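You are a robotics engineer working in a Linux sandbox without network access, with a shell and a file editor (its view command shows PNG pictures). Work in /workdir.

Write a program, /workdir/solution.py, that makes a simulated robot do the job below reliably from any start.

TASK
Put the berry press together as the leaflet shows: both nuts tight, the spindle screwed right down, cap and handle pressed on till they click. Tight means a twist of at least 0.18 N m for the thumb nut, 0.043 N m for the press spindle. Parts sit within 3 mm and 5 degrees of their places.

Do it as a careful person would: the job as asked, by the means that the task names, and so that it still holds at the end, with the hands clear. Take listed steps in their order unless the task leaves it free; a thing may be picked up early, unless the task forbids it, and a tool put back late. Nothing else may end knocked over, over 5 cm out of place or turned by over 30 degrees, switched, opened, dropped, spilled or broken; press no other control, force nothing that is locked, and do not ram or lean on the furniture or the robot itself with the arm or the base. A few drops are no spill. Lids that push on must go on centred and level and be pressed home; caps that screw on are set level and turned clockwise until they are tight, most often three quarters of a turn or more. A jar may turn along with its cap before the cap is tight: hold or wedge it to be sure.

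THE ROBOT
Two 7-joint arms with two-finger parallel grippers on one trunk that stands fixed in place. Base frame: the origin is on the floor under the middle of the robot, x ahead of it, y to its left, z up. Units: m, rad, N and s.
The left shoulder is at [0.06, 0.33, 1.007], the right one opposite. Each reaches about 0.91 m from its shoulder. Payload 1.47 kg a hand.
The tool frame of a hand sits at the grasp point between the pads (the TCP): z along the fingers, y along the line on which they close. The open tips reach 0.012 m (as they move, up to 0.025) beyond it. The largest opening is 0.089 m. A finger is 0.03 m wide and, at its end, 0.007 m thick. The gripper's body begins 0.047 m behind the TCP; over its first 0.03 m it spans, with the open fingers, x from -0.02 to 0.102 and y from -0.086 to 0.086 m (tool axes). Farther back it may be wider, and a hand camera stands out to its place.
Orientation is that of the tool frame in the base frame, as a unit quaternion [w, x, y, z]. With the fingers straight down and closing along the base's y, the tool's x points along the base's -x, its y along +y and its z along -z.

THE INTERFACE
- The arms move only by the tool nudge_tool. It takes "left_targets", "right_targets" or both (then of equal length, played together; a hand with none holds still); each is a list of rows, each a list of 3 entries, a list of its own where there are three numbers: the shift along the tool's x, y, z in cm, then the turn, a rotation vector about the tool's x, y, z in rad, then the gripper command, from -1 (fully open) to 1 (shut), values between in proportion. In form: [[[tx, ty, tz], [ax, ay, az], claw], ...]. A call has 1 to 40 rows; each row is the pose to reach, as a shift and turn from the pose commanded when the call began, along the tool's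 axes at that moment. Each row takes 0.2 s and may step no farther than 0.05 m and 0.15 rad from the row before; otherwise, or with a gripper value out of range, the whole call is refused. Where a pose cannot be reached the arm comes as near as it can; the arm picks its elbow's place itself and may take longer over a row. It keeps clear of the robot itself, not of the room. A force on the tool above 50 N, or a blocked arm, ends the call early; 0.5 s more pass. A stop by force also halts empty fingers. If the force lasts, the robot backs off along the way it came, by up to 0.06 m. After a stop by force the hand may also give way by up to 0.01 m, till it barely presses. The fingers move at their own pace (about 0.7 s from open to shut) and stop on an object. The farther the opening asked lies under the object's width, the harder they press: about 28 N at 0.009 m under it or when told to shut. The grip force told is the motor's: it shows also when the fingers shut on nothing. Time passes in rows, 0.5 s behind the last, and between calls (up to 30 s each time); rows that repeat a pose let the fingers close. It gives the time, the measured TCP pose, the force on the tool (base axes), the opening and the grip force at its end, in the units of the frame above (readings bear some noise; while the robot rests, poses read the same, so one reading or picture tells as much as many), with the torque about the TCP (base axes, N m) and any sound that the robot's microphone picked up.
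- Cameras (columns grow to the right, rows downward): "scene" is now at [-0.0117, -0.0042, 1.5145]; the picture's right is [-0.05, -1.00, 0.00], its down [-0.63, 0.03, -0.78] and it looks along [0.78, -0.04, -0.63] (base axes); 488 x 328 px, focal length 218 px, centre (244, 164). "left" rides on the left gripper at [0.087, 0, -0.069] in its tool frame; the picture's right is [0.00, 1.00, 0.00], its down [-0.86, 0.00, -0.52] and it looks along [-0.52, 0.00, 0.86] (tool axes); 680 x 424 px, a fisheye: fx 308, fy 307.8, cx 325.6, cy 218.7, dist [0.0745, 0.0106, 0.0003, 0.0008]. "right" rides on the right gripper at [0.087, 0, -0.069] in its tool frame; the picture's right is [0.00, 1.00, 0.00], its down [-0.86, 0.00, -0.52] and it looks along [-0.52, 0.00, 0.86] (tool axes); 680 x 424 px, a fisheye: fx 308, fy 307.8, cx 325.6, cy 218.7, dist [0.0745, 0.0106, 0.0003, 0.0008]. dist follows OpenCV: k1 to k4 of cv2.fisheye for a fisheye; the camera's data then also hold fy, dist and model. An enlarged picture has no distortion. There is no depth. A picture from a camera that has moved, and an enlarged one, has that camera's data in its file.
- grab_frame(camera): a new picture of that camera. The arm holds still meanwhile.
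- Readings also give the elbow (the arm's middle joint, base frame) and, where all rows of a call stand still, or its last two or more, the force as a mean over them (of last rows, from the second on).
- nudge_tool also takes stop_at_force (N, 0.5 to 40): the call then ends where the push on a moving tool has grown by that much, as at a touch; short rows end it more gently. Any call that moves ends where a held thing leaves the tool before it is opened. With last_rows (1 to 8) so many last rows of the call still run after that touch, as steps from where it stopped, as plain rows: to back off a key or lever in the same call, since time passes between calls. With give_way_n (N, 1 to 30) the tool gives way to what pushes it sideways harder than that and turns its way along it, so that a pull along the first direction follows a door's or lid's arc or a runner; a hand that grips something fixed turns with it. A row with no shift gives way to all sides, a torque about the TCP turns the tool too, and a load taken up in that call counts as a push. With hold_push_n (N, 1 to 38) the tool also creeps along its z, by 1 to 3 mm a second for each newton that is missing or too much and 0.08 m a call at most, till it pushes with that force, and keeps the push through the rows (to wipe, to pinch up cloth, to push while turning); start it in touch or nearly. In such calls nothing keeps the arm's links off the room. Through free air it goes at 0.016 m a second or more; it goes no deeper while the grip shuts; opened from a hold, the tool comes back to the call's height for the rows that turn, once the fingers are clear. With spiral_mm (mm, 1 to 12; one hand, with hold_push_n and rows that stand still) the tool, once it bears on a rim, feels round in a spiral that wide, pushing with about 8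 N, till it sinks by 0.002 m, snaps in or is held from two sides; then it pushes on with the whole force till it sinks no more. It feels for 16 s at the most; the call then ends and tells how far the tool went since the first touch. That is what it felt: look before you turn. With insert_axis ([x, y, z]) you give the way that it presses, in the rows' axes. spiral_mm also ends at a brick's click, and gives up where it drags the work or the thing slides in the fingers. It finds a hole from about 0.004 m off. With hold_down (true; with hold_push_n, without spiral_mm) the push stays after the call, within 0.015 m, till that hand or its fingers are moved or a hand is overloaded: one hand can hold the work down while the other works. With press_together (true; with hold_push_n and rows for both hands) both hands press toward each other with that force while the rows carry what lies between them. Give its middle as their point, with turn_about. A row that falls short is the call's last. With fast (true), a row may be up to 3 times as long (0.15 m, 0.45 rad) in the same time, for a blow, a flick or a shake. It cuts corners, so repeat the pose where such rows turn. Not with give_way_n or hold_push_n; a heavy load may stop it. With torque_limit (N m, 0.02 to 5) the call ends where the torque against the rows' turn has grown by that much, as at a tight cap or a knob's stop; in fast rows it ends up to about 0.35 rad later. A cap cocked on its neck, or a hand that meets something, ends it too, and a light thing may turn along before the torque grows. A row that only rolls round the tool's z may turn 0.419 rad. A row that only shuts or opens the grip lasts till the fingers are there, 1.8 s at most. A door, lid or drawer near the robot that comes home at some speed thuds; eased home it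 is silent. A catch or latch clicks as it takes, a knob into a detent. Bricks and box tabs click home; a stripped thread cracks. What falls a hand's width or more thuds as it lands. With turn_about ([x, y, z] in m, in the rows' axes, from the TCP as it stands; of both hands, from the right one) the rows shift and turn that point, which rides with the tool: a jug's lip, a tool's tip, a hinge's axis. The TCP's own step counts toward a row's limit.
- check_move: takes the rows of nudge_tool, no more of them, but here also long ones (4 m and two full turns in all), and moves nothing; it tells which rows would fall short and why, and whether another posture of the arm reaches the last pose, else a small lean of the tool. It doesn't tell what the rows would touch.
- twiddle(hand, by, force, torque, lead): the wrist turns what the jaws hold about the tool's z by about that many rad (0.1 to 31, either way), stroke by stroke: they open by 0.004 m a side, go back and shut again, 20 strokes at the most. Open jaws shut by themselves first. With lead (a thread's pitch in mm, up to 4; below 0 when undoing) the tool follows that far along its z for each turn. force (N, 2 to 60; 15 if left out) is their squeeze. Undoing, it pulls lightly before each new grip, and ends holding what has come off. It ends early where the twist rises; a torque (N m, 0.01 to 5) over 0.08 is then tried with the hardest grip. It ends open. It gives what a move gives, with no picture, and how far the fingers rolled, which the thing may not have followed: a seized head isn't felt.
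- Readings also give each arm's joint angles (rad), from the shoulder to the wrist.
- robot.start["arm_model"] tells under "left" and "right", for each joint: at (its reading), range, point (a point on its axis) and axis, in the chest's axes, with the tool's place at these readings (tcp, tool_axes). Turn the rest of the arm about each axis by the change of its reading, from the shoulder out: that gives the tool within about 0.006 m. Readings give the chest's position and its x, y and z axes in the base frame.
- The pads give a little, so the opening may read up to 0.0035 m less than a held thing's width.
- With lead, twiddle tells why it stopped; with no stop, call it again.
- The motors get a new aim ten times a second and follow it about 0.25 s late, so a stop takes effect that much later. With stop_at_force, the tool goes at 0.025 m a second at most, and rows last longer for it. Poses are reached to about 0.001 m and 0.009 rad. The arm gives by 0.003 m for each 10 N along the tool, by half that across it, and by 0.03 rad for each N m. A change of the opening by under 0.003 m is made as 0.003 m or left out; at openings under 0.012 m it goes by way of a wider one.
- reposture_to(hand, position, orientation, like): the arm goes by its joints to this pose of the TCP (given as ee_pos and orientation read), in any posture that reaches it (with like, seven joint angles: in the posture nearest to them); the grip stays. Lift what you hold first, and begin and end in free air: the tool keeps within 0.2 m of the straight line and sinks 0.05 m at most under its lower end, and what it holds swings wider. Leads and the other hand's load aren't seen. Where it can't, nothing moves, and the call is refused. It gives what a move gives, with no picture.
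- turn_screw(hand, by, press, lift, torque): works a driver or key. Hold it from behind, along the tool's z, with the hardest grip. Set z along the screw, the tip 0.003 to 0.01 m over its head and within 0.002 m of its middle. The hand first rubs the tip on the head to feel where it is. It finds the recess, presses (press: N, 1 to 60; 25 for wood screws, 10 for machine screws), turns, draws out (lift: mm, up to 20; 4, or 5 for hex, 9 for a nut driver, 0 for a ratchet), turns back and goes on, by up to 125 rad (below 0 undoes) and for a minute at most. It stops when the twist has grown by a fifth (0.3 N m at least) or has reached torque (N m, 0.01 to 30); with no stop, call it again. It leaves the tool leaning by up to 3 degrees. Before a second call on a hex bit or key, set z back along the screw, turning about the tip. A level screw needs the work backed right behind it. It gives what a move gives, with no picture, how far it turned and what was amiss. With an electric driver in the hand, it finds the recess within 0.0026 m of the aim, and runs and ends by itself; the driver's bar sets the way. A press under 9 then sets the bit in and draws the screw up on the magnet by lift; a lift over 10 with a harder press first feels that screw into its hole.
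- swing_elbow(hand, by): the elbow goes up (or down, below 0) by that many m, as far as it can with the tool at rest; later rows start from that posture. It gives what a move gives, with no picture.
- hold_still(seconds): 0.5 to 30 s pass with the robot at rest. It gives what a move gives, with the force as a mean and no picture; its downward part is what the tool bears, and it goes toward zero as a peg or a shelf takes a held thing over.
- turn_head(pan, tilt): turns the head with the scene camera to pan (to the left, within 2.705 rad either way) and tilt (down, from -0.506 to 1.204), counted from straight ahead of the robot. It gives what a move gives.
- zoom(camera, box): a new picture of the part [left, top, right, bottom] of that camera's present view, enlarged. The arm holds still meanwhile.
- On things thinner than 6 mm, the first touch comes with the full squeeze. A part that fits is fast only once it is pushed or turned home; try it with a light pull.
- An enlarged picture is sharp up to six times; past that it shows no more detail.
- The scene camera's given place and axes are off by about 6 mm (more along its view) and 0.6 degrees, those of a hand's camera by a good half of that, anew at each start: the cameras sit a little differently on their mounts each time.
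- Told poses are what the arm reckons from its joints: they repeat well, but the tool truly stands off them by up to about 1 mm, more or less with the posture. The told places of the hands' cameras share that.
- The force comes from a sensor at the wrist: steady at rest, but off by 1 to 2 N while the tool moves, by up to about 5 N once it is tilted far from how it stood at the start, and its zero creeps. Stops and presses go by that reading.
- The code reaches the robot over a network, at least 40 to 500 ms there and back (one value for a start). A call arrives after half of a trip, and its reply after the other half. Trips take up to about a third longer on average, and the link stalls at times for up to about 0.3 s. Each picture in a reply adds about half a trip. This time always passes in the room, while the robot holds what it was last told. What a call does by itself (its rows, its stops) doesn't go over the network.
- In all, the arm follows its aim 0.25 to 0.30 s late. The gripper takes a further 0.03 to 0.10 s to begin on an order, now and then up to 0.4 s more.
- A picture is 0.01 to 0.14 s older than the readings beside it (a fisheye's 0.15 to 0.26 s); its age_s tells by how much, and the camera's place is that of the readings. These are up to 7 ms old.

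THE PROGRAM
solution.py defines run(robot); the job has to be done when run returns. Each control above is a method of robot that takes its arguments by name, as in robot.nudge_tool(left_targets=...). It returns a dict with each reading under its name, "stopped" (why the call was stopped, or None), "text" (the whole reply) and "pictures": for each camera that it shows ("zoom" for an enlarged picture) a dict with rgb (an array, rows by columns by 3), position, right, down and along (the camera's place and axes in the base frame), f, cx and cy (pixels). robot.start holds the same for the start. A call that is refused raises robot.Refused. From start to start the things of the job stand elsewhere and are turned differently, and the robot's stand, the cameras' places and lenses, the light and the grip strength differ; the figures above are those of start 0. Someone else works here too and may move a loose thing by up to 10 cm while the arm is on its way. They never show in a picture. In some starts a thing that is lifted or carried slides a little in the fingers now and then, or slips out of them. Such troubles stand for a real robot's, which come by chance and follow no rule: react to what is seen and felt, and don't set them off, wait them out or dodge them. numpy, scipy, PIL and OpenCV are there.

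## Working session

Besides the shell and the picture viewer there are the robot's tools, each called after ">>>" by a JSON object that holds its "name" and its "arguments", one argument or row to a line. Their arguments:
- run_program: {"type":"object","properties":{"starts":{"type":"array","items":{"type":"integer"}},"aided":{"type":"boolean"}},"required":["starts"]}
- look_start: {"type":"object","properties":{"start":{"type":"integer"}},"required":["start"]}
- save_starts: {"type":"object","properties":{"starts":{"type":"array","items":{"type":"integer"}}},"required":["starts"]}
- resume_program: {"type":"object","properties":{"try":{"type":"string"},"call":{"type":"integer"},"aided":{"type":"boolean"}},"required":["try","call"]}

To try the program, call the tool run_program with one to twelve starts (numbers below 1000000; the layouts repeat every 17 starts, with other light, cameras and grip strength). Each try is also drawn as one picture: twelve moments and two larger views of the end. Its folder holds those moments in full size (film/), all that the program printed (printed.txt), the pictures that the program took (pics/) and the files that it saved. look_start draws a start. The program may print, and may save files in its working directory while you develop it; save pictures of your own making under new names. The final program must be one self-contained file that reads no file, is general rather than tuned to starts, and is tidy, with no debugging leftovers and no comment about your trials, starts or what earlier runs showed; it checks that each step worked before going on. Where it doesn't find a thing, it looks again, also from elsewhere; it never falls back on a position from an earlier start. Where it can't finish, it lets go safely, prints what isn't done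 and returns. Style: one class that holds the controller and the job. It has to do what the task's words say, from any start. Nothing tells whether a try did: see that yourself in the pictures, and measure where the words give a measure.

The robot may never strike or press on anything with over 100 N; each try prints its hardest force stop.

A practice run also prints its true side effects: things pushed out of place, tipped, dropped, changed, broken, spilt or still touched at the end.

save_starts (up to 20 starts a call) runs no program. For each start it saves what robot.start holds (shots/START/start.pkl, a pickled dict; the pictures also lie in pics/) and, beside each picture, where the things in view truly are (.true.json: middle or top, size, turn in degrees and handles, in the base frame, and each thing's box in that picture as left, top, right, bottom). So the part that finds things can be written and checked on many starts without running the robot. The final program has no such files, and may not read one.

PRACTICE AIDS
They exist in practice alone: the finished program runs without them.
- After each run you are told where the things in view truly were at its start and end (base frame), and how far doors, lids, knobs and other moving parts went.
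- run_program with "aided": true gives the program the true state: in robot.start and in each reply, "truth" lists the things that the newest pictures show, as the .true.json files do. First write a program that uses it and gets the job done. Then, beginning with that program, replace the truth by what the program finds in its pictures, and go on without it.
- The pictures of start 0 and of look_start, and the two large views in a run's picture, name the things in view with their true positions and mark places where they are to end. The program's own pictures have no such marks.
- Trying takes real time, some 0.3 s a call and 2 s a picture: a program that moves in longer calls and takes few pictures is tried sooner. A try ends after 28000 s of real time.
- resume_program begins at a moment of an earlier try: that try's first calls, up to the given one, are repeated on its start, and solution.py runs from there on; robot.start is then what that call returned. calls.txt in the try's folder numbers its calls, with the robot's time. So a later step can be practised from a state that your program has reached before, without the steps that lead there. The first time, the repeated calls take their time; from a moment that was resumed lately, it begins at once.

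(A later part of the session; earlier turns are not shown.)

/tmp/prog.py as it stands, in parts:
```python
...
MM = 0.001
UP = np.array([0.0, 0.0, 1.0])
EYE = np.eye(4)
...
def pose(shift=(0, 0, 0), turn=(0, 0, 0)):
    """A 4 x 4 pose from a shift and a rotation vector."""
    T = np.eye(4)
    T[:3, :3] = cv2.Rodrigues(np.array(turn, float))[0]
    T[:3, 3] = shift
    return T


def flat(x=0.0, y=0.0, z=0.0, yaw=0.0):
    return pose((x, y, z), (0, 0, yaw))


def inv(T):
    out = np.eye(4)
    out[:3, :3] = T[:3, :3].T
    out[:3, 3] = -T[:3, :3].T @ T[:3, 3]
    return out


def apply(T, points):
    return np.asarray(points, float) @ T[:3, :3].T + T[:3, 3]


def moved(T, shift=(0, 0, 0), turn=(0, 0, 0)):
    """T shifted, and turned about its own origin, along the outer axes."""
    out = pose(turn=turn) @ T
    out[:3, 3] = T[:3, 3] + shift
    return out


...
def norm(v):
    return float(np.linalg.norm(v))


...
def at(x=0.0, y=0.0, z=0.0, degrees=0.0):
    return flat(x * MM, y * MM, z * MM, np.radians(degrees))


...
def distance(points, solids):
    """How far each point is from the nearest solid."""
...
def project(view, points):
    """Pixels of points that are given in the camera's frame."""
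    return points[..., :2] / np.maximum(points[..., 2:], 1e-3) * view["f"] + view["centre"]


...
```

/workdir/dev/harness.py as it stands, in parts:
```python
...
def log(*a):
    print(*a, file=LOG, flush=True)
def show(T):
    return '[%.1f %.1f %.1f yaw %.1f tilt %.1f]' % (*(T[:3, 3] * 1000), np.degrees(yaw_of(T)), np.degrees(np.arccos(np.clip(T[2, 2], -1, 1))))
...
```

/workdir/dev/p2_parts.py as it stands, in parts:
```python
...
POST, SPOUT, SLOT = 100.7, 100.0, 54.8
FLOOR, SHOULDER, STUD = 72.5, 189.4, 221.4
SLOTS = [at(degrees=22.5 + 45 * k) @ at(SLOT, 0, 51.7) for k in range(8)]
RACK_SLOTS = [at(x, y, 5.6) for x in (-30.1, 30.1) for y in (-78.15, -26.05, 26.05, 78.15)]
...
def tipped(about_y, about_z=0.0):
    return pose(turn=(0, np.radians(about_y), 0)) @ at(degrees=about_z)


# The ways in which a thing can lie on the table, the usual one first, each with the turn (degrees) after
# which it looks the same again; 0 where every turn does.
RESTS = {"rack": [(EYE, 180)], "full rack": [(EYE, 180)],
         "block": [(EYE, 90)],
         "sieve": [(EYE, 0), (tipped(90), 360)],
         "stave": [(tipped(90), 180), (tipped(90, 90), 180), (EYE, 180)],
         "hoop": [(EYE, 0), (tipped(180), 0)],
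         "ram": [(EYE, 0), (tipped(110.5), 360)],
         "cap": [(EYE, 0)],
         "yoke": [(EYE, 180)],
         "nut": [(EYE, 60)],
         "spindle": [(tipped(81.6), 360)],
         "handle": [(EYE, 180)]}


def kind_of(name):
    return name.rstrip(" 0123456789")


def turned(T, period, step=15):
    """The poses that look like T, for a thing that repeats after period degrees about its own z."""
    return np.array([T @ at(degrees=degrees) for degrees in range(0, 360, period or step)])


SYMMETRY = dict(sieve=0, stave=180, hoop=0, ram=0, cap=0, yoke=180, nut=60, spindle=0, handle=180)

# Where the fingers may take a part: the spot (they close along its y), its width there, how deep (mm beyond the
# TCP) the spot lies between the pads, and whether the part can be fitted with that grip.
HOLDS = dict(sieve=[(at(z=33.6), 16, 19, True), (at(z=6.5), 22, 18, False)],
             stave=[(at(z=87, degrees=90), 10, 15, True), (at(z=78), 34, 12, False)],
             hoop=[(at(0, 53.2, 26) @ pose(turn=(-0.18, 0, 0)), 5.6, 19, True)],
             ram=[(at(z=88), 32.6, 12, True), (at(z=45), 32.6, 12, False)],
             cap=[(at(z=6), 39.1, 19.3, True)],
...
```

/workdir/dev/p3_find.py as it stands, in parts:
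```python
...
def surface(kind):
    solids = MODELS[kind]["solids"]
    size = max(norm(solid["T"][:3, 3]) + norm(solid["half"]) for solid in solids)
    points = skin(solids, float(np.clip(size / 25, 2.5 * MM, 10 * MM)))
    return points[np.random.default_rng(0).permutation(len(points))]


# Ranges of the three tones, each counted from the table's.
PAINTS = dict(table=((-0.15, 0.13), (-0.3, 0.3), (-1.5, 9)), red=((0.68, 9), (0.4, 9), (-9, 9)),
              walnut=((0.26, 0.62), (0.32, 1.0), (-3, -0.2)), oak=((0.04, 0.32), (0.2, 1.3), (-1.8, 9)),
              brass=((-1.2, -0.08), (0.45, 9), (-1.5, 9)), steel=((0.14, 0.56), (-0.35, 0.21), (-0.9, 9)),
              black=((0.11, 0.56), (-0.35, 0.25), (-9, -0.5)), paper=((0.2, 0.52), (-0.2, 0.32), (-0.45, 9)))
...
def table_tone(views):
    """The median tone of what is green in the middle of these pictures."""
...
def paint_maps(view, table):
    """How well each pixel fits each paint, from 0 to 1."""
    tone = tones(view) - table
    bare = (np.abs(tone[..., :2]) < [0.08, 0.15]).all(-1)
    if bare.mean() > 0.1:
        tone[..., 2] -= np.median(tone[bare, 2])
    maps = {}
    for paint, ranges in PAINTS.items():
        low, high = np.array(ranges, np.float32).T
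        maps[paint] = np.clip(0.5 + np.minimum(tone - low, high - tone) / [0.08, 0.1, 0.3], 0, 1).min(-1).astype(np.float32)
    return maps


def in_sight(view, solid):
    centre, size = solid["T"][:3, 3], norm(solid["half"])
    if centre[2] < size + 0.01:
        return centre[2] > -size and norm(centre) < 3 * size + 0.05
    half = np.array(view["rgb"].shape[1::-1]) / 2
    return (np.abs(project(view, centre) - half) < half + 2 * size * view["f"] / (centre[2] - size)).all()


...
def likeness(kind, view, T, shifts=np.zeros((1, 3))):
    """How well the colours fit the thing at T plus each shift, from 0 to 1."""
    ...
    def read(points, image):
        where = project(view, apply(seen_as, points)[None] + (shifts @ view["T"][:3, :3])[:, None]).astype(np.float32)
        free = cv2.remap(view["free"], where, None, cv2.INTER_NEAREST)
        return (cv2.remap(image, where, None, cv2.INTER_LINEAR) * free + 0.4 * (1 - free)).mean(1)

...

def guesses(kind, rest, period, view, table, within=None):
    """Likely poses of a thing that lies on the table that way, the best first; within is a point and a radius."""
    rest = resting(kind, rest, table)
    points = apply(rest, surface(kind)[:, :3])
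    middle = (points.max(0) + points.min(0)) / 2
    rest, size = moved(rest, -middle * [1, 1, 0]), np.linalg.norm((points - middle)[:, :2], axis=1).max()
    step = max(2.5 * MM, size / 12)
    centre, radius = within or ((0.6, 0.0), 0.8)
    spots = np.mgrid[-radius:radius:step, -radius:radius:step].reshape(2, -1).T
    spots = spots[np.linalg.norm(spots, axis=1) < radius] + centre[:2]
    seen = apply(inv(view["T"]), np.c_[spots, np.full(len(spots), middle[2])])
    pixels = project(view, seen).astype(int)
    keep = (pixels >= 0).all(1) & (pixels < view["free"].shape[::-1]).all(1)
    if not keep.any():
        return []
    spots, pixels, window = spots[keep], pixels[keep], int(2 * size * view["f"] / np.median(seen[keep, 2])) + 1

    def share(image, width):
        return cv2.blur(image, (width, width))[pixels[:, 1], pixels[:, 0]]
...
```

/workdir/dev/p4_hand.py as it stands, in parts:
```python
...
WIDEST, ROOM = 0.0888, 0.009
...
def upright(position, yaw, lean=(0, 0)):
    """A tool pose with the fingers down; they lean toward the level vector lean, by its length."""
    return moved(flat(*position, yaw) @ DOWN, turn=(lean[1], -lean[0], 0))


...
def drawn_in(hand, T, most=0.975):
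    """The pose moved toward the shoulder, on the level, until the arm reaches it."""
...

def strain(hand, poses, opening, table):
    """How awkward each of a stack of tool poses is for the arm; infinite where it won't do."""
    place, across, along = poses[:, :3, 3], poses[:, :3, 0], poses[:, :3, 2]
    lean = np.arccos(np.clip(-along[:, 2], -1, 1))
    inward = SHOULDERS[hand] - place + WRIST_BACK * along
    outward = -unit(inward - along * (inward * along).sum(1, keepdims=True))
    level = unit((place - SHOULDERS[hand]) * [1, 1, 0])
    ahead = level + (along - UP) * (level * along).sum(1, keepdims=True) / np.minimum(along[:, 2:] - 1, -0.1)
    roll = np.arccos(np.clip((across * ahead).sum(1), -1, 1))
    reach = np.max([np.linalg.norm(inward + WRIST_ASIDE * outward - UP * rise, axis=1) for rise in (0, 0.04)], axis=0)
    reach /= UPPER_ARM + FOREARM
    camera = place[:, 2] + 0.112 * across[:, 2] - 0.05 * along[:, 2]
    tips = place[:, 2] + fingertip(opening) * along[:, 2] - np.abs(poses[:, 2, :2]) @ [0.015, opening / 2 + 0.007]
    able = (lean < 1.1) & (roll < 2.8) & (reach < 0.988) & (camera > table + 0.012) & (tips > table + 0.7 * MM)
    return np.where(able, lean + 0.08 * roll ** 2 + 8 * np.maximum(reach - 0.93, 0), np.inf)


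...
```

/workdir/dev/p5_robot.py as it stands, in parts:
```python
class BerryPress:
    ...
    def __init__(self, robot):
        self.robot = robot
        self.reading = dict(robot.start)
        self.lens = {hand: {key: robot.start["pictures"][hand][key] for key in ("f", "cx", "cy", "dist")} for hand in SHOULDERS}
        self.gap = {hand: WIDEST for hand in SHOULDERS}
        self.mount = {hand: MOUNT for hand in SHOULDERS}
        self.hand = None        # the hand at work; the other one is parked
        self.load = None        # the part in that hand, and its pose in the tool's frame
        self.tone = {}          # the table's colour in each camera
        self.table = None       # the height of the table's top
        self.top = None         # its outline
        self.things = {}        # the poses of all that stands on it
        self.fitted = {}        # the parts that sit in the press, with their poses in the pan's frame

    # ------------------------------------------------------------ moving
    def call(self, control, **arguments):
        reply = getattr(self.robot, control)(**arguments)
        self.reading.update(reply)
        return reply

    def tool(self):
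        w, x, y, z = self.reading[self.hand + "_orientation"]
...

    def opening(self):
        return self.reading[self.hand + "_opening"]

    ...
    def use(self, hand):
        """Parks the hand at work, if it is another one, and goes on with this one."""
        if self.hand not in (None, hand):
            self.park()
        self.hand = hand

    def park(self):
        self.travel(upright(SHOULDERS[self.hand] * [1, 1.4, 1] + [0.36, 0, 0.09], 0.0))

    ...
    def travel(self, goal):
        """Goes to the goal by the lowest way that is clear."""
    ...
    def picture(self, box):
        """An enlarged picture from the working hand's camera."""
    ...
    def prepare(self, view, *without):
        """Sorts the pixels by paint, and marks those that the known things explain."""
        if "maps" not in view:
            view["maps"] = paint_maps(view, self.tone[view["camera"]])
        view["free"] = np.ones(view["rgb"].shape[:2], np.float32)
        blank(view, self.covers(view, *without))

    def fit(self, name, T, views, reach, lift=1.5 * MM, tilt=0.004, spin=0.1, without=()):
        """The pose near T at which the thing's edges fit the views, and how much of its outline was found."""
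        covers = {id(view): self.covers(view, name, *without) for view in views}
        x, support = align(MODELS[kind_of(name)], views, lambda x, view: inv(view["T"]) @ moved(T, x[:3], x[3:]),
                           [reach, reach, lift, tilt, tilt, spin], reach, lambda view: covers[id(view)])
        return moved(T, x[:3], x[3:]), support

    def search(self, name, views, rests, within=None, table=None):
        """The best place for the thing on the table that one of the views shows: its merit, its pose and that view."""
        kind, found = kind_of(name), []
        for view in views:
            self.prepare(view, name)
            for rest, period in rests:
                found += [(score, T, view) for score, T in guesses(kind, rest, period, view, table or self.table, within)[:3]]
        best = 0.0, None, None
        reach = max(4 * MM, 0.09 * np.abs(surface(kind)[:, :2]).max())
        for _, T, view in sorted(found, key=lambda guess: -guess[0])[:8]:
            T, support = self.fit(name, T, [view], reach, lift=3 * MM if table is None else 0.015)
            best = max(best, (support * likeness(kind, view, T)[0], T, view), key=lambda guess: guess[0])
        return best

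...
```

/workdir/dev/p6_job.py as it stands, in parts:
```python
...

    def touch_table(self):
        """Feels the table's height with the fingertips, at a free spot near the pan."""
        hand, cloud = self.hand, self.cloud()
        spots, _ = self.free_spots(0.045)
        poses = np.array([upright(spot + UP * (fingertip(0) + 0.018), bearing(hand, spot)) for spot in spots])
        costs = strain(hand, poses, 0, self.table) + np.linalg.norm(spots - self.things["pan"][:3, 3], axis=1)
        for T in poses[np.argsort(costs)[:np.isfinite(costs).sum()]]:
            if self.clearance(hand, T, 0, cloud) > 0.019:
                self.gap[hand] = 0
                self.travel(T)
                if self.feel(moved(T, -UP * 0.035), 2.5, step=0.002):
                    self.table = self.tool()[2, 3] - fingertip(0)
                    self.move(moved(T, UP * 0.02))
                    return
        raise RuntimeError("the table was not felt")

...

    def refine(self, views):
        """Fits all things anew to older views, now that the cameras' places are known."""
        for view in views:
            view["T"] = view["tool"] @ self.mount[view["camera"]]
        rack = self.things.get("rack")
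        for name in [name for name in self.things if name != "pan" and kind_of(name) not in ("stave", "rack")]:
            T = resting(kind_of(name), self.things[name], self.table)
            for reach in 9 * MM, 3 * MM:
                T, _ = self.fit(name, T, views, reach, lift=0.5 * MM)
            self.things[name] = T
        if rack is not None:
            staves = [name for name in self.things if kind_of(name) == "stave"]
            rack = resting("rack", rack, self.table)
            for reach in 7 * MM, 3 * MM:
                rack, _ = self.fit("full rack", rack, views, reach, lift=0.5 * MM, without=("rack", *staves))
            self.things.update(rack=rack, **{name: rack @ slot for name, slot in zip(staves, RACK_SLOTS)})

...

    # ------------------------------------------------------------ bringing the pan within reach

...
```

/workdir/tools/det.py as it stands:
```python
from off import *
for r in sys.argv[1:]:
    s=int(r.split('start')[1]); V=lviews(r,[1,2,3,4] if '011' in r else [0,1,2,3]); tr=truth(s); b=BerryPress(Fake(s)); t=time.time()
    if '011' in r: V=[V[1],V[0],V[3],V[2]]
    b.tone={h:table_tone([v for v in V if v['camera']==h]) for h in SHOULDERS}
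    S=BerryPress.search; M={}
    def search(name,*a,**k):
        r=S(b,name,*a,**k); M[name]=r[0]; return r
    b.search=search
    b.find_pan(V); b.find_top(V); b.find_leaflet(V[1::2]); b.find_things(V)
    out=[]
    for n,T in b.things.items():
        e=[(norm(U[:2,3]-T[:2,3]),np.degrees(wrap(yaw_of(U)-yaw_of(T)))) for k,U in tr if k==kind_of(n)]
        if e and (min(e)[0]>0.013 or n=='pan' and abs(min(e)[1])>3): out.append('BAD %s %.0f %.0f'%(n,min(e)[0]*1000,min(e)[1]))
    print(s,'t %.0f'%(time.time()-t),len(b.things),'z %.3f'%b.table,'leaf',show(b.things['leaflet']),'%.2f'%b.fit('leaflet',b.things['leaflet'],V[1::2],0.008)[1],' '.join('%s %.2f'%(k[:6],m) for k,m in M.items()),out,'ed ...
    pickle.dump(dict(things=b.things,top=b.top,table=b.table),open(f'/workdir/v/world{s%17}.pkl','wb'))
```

View /workdir/v/a.png

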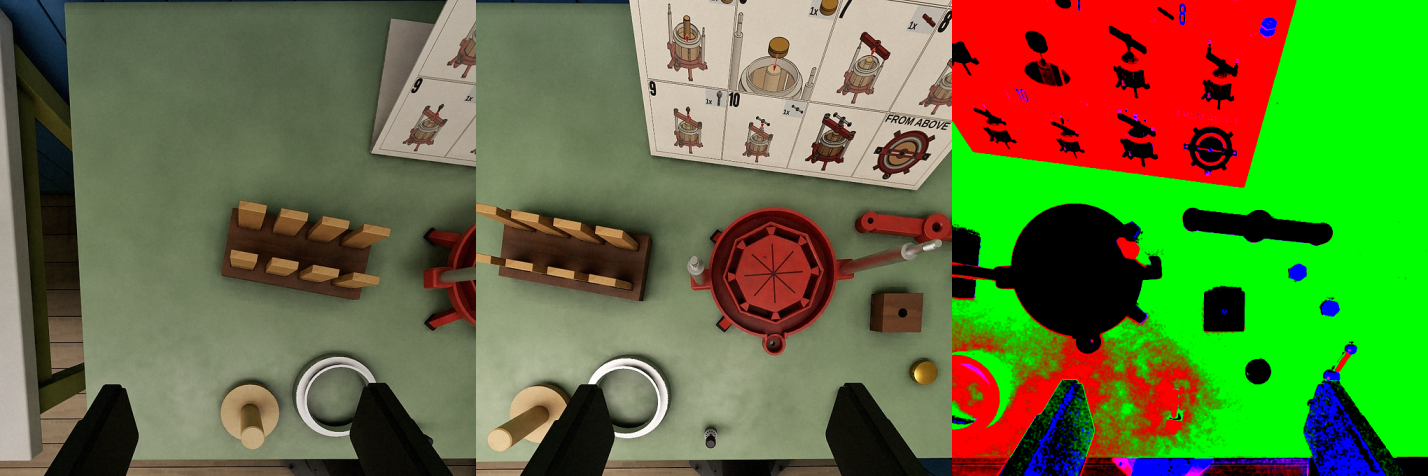

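```bash
cd /workdir; python3 - <<'EOF'
s=open('dev/p3_find.py').read()
old=s[s.index("    maps = {}\n    for paint, ranges"):s.index("def in_sight")]
new='''    green = ((np.abs(tone - [0.06, 0, 0]) < [0.17, 0.3, 0.8]).all(-1) + 1e-3).astype(np.float32)
    sheen = np.divide(*(cv2.GaussianBlur(image, (0, 0), 30) for image in (tone[..., 0].clip(-0.1, 0.23) * green, green)))
    tone[..., 0] -= sheen * np.clip((GREY - tone[..., 0]) / (GREY - sheen), 0, 1)
    maps = {}
    for paint, ranges in PAINTS.items():
        low, high = np.array(ranges, np.float32).T
        maps[paint] = np.clip(0.5 + np.minimum(tone - low, high - tone) / [0.08, 0.1, 0.3], 0, 1).min(-1).astype(np.float32)
    return maps


'''
s=s.replace(old,new).replace('''"""How well each pixel fits each paint, from 0 to 1."""''','''"""How well each pixel fits each paint, from 0 to 1; the sheen that greys the table in places is taken out."""''')
s=s.replace("PAINTS = dict(table=((-0.15, 0.13)","GREY = 0.34\nPAINTS = dict(table=((-0.15, 0.12)").replace("steel=((0.14, 0.56), (-0.35, 0.21), (-0.9, 9))","steel=((0.12, 0.56), (-0.35, 0.21), (-1.1, 9))")
open('dev/p3_find.py','w').write(s)
s=open('dev/p5_robot.py').read()
s=s.replace('''            T, support = self.fit(name, T, [view], reach, lift=3 * MM if table is None else 0.015)
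''','''            for _ in range(2):
                T, support = self.fit(name, T, [view], reach, lift=2 * MM if table is None else 0.012)
''')
open('dev/p5_robot.py','w').write(s)
EOF
cd tools; (python3 det.py ../runs/011_* > /tmp/a.txt &  python3 det.py ../runs/018_* > /tmp/b.txt; wait); cat /tmp/a.txt /tmp/b.txt | sed 's/leaf \[.*tilt ...\]//' | cut -c1-330
```

```text
22 t 18 21 z 0.745  0.67 bowl 0.42 full r 0.72 block 0.72 yoke 0.85 hoop 0.63 ram 0.75 cap 0.80 handle 0.54 nut 1 0.57 nut 2 0.57 sieve 0.60 spindl 0.46 [] edge 0.39
24 t 16 21 z 0.737  0.84 bowl 0.55 full r 0.77 block 0.68 yoke 0.82 hoop 0.56 ram 0.83 cap 0.79 handle 0.57 nut 1 0.63 nut 2 0.62 sieve 0.46 spindl 0.58 [] edge 0.32
25 t 14 21 z 0.741  0.89 bowl 0.59 full r 0.73 block 0.74 yoke 0.77 hoop 0.64 ram 0.72 cap 0.78 handle 0.56 nut 1 0.62 nut 2 0.70 sieve 0.66 spindl 0.55 [] edge 0.33
26 t 16 21 z 0.735  0.77 bowl 0.67 full r 0.80 block 0.65 yoke 0.84 hoop 0.70 ram 0.79 cap 0.80 handle 0.39 nut 1 0.63 nut 2 0.57 sieve 0.55 spindl 0.46 [] edge 0.35
28 t 15 21 z 0.734  0.78 bowl 0.64 full r 0.78 block 0.72 yoke 0.61 hoop 0.62 ram 0.77 cap 0.85 handle 0.54 nut 1 0.65 nut 2 0.62 sieve 0.65 spindl 0.53 [] edge 0.39
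31 t 17 21 z 0.736  0.54 bowl 0.60 full r 0.75 block 0.79 yoke 0.82 hoop 0.63 ram 0.69 cap 0.88 handle 0.62 nut 1 0.72 nut 2 0.65 sieve 0.56 spindl 0.59 [] edge 0.44
33 t 15 21 z 0.734  0.98 bowl 0.66 full r 0.74 block 0.73 yoke 0.82 hoop 0.61 ram 0.78 cap 0.90 handle 0.64 nut 1 0.63 nut 2 0.61 sieve 0.65 spindl 0.51 [] edge 0.34
34 t 17 21 z 0.738  0.99 bowl 0.59 full r 0.75 block 0.74 yoke 0.79 hoop 0.68 ram 0.67 cap 0.89 handle 0.57 nut 1 0.67 nut 2 0.68 sieve 0.53 spindl 0.59 [] edge 0.39
18 t 19 21 z 0.730  0.68 bowl 0.67 full r 0.71 block 0.73 yoke 0.74 hoop 0.65 ram 0.82 cap 0.92 handle 0.63 nut 1 0.83 nut 2 0.79 sieve 0.62 spindl 0.53 [] edge 0.34
19 t 19 21 z 0.744  0.87 bowl 0.60 full r 0.76 block 0.78 yoke 0.86 hoop 0.51 ram 0.62 cap 0.87 handle 0.47 nut 1 0.64 nut 2 0.66 sieve 0.37 spindl 0.53 [] edge 0.34
20 t 15 21 z 0.741  0.94 bowl 0.59 full r 0.78 block 0.81 yoke 0.85 hoop 0.66 ram 0.75 cap 0.82 handle 0.57 nut 1 0.67 nut 2 0.68 sieve 0.65 spindl 0.50 [] edge 0.34
21 t 14 21 z 0.742  0.79 bowl 0.41 full r 0.72 block 0.75 yoke 0.82 hoop 0.60 ram 0.65 cap 0.83 handle 0.44 nut 1 0.72 nut 2 0.61 sieve 0.60 spindl 0.51 [] edge 0.38
23 t 15 21 z 0.738  0.90 bowl 0.53 full r 0.70 block 0.75 yoke 0.81 hoop 0.61 ram 0.72 cap 0.58 handle 0.53 nut 1 0.60 nut 2 0.33 sieve 0.57 spindl 0.50 [] edge 0.34
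27 t 14 21 z 0.736  0.95 bowl 0.72 full r 0.57 block 0.76 yoke 0.80 hoop 0.58 ram 0.79 cap 0.92 handle 0.55 nut 1 0.80 nut 2 0.74 sieve 0.68 spindl 0.60 [] edge 0.33
29 t 13 20 z 0.736  0.74 bowl 0.66 full r 0.68 block 0.58 yoke 0.69 hoop 0.70 ram 0.74 cap 0.89 handle 0.63 nut 1 0.82 nut 2 0.72 sieve 0.57 spindl 0.09 [] edge 0.33
30 t 14 21 z 0.736  0.79 bowl 0.63 full r 0.73 block 0.74 yoke 0.89 hoop 0.57 ram 0.68 cap 0.75 handle 0.59 nut 1 0.65 nut 2 0.62 sieve 0.66 spindl 0.63 [] edge 0.39
32 t 13 21 z 0.741  0.78 bowl 0.58 full r 0.76 block 0.76 yoke 0.84 hoop 0.65 ram 0.78 cap 0.87 handle 0.60 nut 1 0.64 nut 2 0.59 sieve 0.46 spindl 0.52 [] edge 0.35
```

```bash
cd /workdir; python3 - <<'EOF'
s=open('dev/p2_parts.py').read()
a=s.index("# The ways in which a thing can lie"); b=s.index("def kind_of")
s=s[:a]+'''# The ways in which a thing can lie on the table, the usual one first, each with the turn (degrees) after
# which it looks the same again; 0 where every turn does.
ON_SIDE, UPSIDE_DOWN = pose(turn=(np.pi / 2, 0, 0)), tipped(180)
RESTS = {"rack": [(EYE, 180)], "full rack": [(EYE, 180)], "block": [(EYE, 90)],
         "sieve": [(EYE, 0), (tipped(96.5), 360)],
         "stave": [(tipped(90), 180), (tipped(90, 90), 180), (EYE, 180)],
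         "hoop": [(EYE, 0), (UPSIDE_DOWN, 0)],
         "ram": [(EYE, 0), (tipped(110.5), 360)],
         "cap": [(EYE, 0)],
         "yoke": [(EYE, 180), (UPSIDE_DOWN, 180), (ON_SIDE, 360)],
         "nut": [(EYE, 60), (UPSIDE_DOWN, 60), (tipped(90, 30), 360)],
         "spindle": [(tipped(81.6), 360)],
         "handle": [(EYE, 180), (UPSIDE_DOWN, 180), (ON_SIDE, 360)]}

# For each part of the press: what it goes into or onto, its seats there, and how far (mm) it is lowered to them.
SEATS = dict(sieve=("pan", [at(0, -SPOUT, 44)], 15),
             stave=("pan", SLOTS, 21),
             hoop=("pan", [at(z=133.5)], 14),
             ram=("pan", [at(z=FLOOR)], 91),
             cap=("ram", [at(z=94.5)], 7),
             yoke=("pan", [at(z=190)], 32),
             nut=("pan", [at(POST, 0, 220), at(-POST, 0, 220)], 3),
             spindle=("yoke", [at(z=22)], 4),
             handle=("yoke", [at(z=53)], 8))
STANDS = dict(stave=("rack", RACK_SLOTS, 22), spindle=("block", [at(z=4)], 30))
STAVES, NUTS = [f"stave {number}" for number in range(1, 9)], ["nut 1", "nut 2"]

# Screws: the thread's lead (mm), the twist to tighten with (N m), and the height (mm) in the pan when tight.
THREADS = dict(nut=(1.25, 0.27, 210), spindle=(4, 0.08, 178))


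'''+s[b:]
open('dev/p2_parts.py','w').write(s)

s=open('dev/p4_hand.py').read()
s=s.replace('''def strain(hand, poses, opening, table):
    """How awkward each of a stack of tool poses is for the arm; infinite where it won't do."""''','''def strain(hand, poses, opening, table, rise=0.04):
    """How awkward each of a stack of tool poses, and rising from it, is for the arm; infinite where it won't do."""''')
s=s.replace("- UP * rise, axis=1) for rise in (0, 0.04)], axis=0)","- UP * z, axis=1) for z in (0, rise)], axis=0)")
open('dev/p4_hand.py','w').write(s)

s=open('dev/p5_robot.py').read()
s=s.replace('''        self.fitted = {}        # the parts that sit in the press, with their poses in the pan's frame
''','''        self.hosts = {}         # for a thing that sits in or on another one, that one's name
        self.lost = {}          # the things that have to be looked for, and where they were last
        self.sounds = []        # what has been heard
''')
s=s.replace('''        self.reading.update(reply)
        return reply
''','''        self.reading.update(reply)
        self.sounds.append(reply.get("heard") or "")
        return reply
''')
s=s.replace('''    def opening(self):
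''','''    def force(self):
        return np.array(self.reading[self.hand + "_ft_force"])

    def opening(self):
''')
a=s.index("    def search(self"); 
s=s[:a]+'''    def family(self, name):
        """A thing and all that sits in or on it."""
        return [name] + [member for part, host in self.hosts.items() if host == name for member in self.family(part)]

    def note(self, name, T):
        """Takes a thing's new pose; what sits in or on it goes along."""
        change = T @ inv(self.things.setdefault(name, T))
        self.things.update({member: change @ self.things[member] for member in self.family(name)})

    def forget(self, name):
        self.hosts.pop(name, None)
        return self.things.pop(name, None)

    def vacant(self, name, host, seats):
        """The poses of those seats that no other part of the kind has taken."""
        others = [T for other, T in self.things.items() if other != name and kind_of(other) == kind_of(name)]
        poses = [self.things[host] @ seat for seat in seats] if host in self.things else []
        return [T for T in poses if all(norm((T - other)[:3, 3]) > 0.025 for other in others)]

    def best_fit(self, name, guessed, without, lift=2 * MM):
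        """The best of some pairs of a guessed pose and a view, once fitted: its merit from 0 to 1, and its pose."""
        kind, best = kind_of(name), (0.0, None)
        reach = max(4 * MM, 0.09 * np.abs(surface(kind)[:, :2]).max())
        for T, view in guessed:
            for _ in range(2):
                T, support = self.fit(name, T, [view], reach, lift, without=without)
            best = max(best, (support * likeness(kind, view, T)[0], T), key=lambda guess: guess[0])
        return best

    def search(self, name, views, rests, without=(), table=None):
        """The best place for the thing on the table that one of the views shows: its merit and its pose."""
        found = []
        for view in views:
            self.prepare(view, name, *without)
            for rest, period in rests:
                found += [(*guess, view) for guess in guesses(kind_of(name), rest, period, view, table or self.table)[:3]]
        found.sort(key=lambda guess: -guess[0])
        return self.best_fit(name, [guess[1:] for guess in found[:6 + 2 * len(rests)]], without, 0.012 if table else 2 * MM)

    def spot(self, name, views, least, every_way=False):
        """Searches the views for a loose part, on the table or where it may sit; notes it if it is found."""
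        kind = kind_of(name)
        options = [(*self.search(name, views, RESTS[kind] if every_way else RESTS[kind][:1]), None)]
        for host, seats, _ in [places[kind] for places in ((STANDS, SEATS) if every_way else (STANDS,)) if kind in places]:
            for view in views:
                self.prepare(view, name, *self.family(self.hosts.get(host, host)))
            options.append((*self.best_fit(name, itertools.product(self.vacant(name, host, seats), views), ()), host))
        merit, T, host = max(options, key=lambda option: option[0])
        log('    spot', name, ['%.2f' % option[0] for option in options], T is not None and show(T))
        if merit > least:
            self.things[name] = T
            if host:
                self.hosts[name] = host

    def spot_stand(self, name, views):
        """Searches the views for the rack or the block, which may have been moved with what stands in them."""
        members = self.family(name)
        shape = "full rack" if name == "rack" and (len(members) > 5 or name not in self.things) else name
        merit, T = self.search(shape, views, RESTS[shape], members)
        log('    spot stand', name, '%.2f' % merit, T is not None and show(T))
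        if merit > 0.35:
            before = self.things.get(name, T)
            self.note(name, min(turned(T, RESTS[shape][0][1]), key=lambda option: norm(option - before)))
        return merit > 0.35

    # ------------------------------------------------------------ getting to know the table

    def overview(self, hand, x, y):
        """A picture from high over this point of the table."""
        self.use(hand)
        if not self.load:
            self.gap[hand] = WIDEST
        self.travel(drawn_in(hand, upright((x, y, 1.09), 0.0, (0.45, 0))))
        return self.picture((121, 0, 531, 290))

    def sweep(self, x):
        """Pictures of the whole table, from a row of points at that distance."""
        views = []
        for hand, side in ("left", 1), ("right", -1):
            views += [self.overview(hand, x, side * y) for y in (0.42, 0.12)]
            self.tone.setdefault(hand, table_tone(views[-2:]))
        return views

    def find_pan(self, views):
        """The bowl gives the pan's middle; the posts give its turn, and the spout which way round it is."""
        members = self.family("pan")
        for height in [self.table] if self.table else [0.74, 0.71, 0.77, 0.68, 0.80]:
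            merit, bowl = self.search("bowl", views, [(EYE, 0)], members, height)
            if merit > 0.15:
                view = min(views, key=lambda view: norm(project(view, apply(inv(view["T"]), bowl[:3, 3])) - view["centre"]))
                fits = [self.fit("pan", bowl @ at(degrees=degrees), [view], 6 * MM, 0.01, without=members)
                        for degrees in range(0, 180, 5)]
                T, support = max(fits, key=lambda fit: fit[1])
                if support > (0.6 if len(members) < 4 else 0.4):
                    spout = [sum(likeness("spout", view, turn)[0] for view in views) for turn in turned(T, 180)]
                    self.note("pan", turned(T, 180)[np.argmax(spout)])
                    self.table = self.table or T[2, 3]
                    return True
        return False

    def find_leaflet(self, views):
        """The leaflet stands in the way of the arms and shows pictures of the parts, so it has to be known."""
        for view in views:
            self.prepare(view, "leaflet")
        shifts, found = np.mgrid[-0.3:0.3:0.012, -0.4:0.4:0.012, 0:1].reshape(3, -1).T, []
        for yaw in np.arange(-0.7, 0.7, 0.05):
            T = flat(0.85, 0, self.table, yaw)
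            scores = sum(likeness("leaflet", view, T, shifts) for view in views)
            found.append((scores.max(), moved(T, shifts[scores.argmax()])))
        fits = [self.fit("leaflet", T, views, 0.025) for _, T in sorted(found, key=lambda guess: -guess[0])[:4]]
        self.things["leaflet"] = self.fit("leaflet", max(fits, key=lambda fit: fit[1])[0], views, 0.008)[0]

    def find_top(self, views):
        spots = np.mgrid[0.2:1.1:0.01, -0.9:0.9:0.01, 0:1].T[0] + UP * self.table
        bare = np.zeros(spots.shape[:2], bool)
        for view in views:
            where = project(view, apply(inv(view["T"]), spots)).astype(np.float32)
            bare |= cv2.remap(cv2.blur(view["maps"]["table"], (9, 9)), where, None, cv2.INTER_NEAREST) > 0.9
        pieces, _ = ndimage.label(bare)
        self.top = spatial.ConvexHull(spots[pieces == np.bincount(pieces[bare]).argmax(), :2]).equations

    def inside_top(self, points):
        """How far inside the table's edge each point lies."""
        return -(np.asarray(points)[..., :2] @ self.top[:, :2].T + self.top[:, 2]).max(-1)

    def find_things(self, views):
        """Finds what is still missing, the surest matches first; gives whether all is known now."""
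        if "rack" not in self.things and self.spot_stand("rack", views):
            self.things.update(zip(STAVES, (self.things["rack"] @ slot for slot in RACK_SLOTS)))
            self.hosts.update(dict.fromkeys(STAVES, "rack"))
        if "block" not in self.things:
            self.spot_stand("block", views)
        parts = ["yoke", "hoop", "ram", "cap", "handle", *NUTS, "sieve", "spindle"]
        for least, name in itertools.product((0.45, 0.3), parts):
            if name not in self.things:
                self.spot(name, views, least)
        return all(name in self.things for name in ["rack", "block", *parts])

    def survey(self):
        """Finds the table and all things on it, from further viewpoints where need be; gives the pictures."""
        self.use("right")
        self.park()
        views = []
        for x in 0.56, 0.46, 0.66:
            latest = self.sweep(x)
            views += latest
            if "pan" not in self.things and self.find_pan(latest):
                self.find_top(latest)
                self.find_leaflet(latest[1::2])
            if "pan" in self.things and self.find_things(latest):
                break
        if "pan" not in self.things or "rack" not in self.things:
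            raise RuntimeError("the pan and the rack were not both found")
        return views
'''
open('dev/p5_robot.py','w').write(s)

s=open('dev/p3_find.py').read()
s=s.replace('''def guesses(kind, rest, period, view, table, within=None):
    """Likely poses of a thing that lies on the table that way, the best first; within is a point and a radius."""''','''def guesses(kind, rest, period, view, table):
    """Likely poses of a thing that lies on the table that way, the best first."""''')
s=s.replace('''    centre, radius = within or ((0.6, 0.0), 0.8)
    spots = np.mgrid[-radius:radius:step, -radius:radius:step].reshape(2, -1).T
    spots = spots[np.linalg.norm(spots, axis=1) < radius] + centre[:2]
''','''    spots = np.mgrid[0.25:1.15:step, -0.85:0.85:step].reshape(2, -1).T
''')
open('dev/p3_find.py','w').write(s)

s=open('dev/p6_job.py').read()
cal=s[s.index("    def touch_table"):s.index("    def refine")]
pull=s[s.index("    # ------------------------------------------------------------ bringing the pan"):]
open('/tmp/cal.txt','w').write(cal); open('/tmp/pull.txt','w').write(pull)
EOF
cp dev/p6_job.py /tmp/p6_old.py; grep -h "fit " runs/01[3-7]_start0/log.txt | awk '{k=$2; v=$NF; if(!(k in mn)||v<mn[k])mn[k]=v; if(v>mx[k])mx[k]=v; n[k]++} END{for(k in n)print k,n[k],mn[k],mx[k]}'
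```

```text
sieve 4 0.78 0.84
pan 46 0.80 0.95
yoke 4 0.77 0.82
cap 2 0.82 0.82
nut 6 0.70 0.77
ram 4 0.58 0.78
hoop 2 0.64 0.64
stave 34 0.85 0.96
rack 10 0.75 0.94
```

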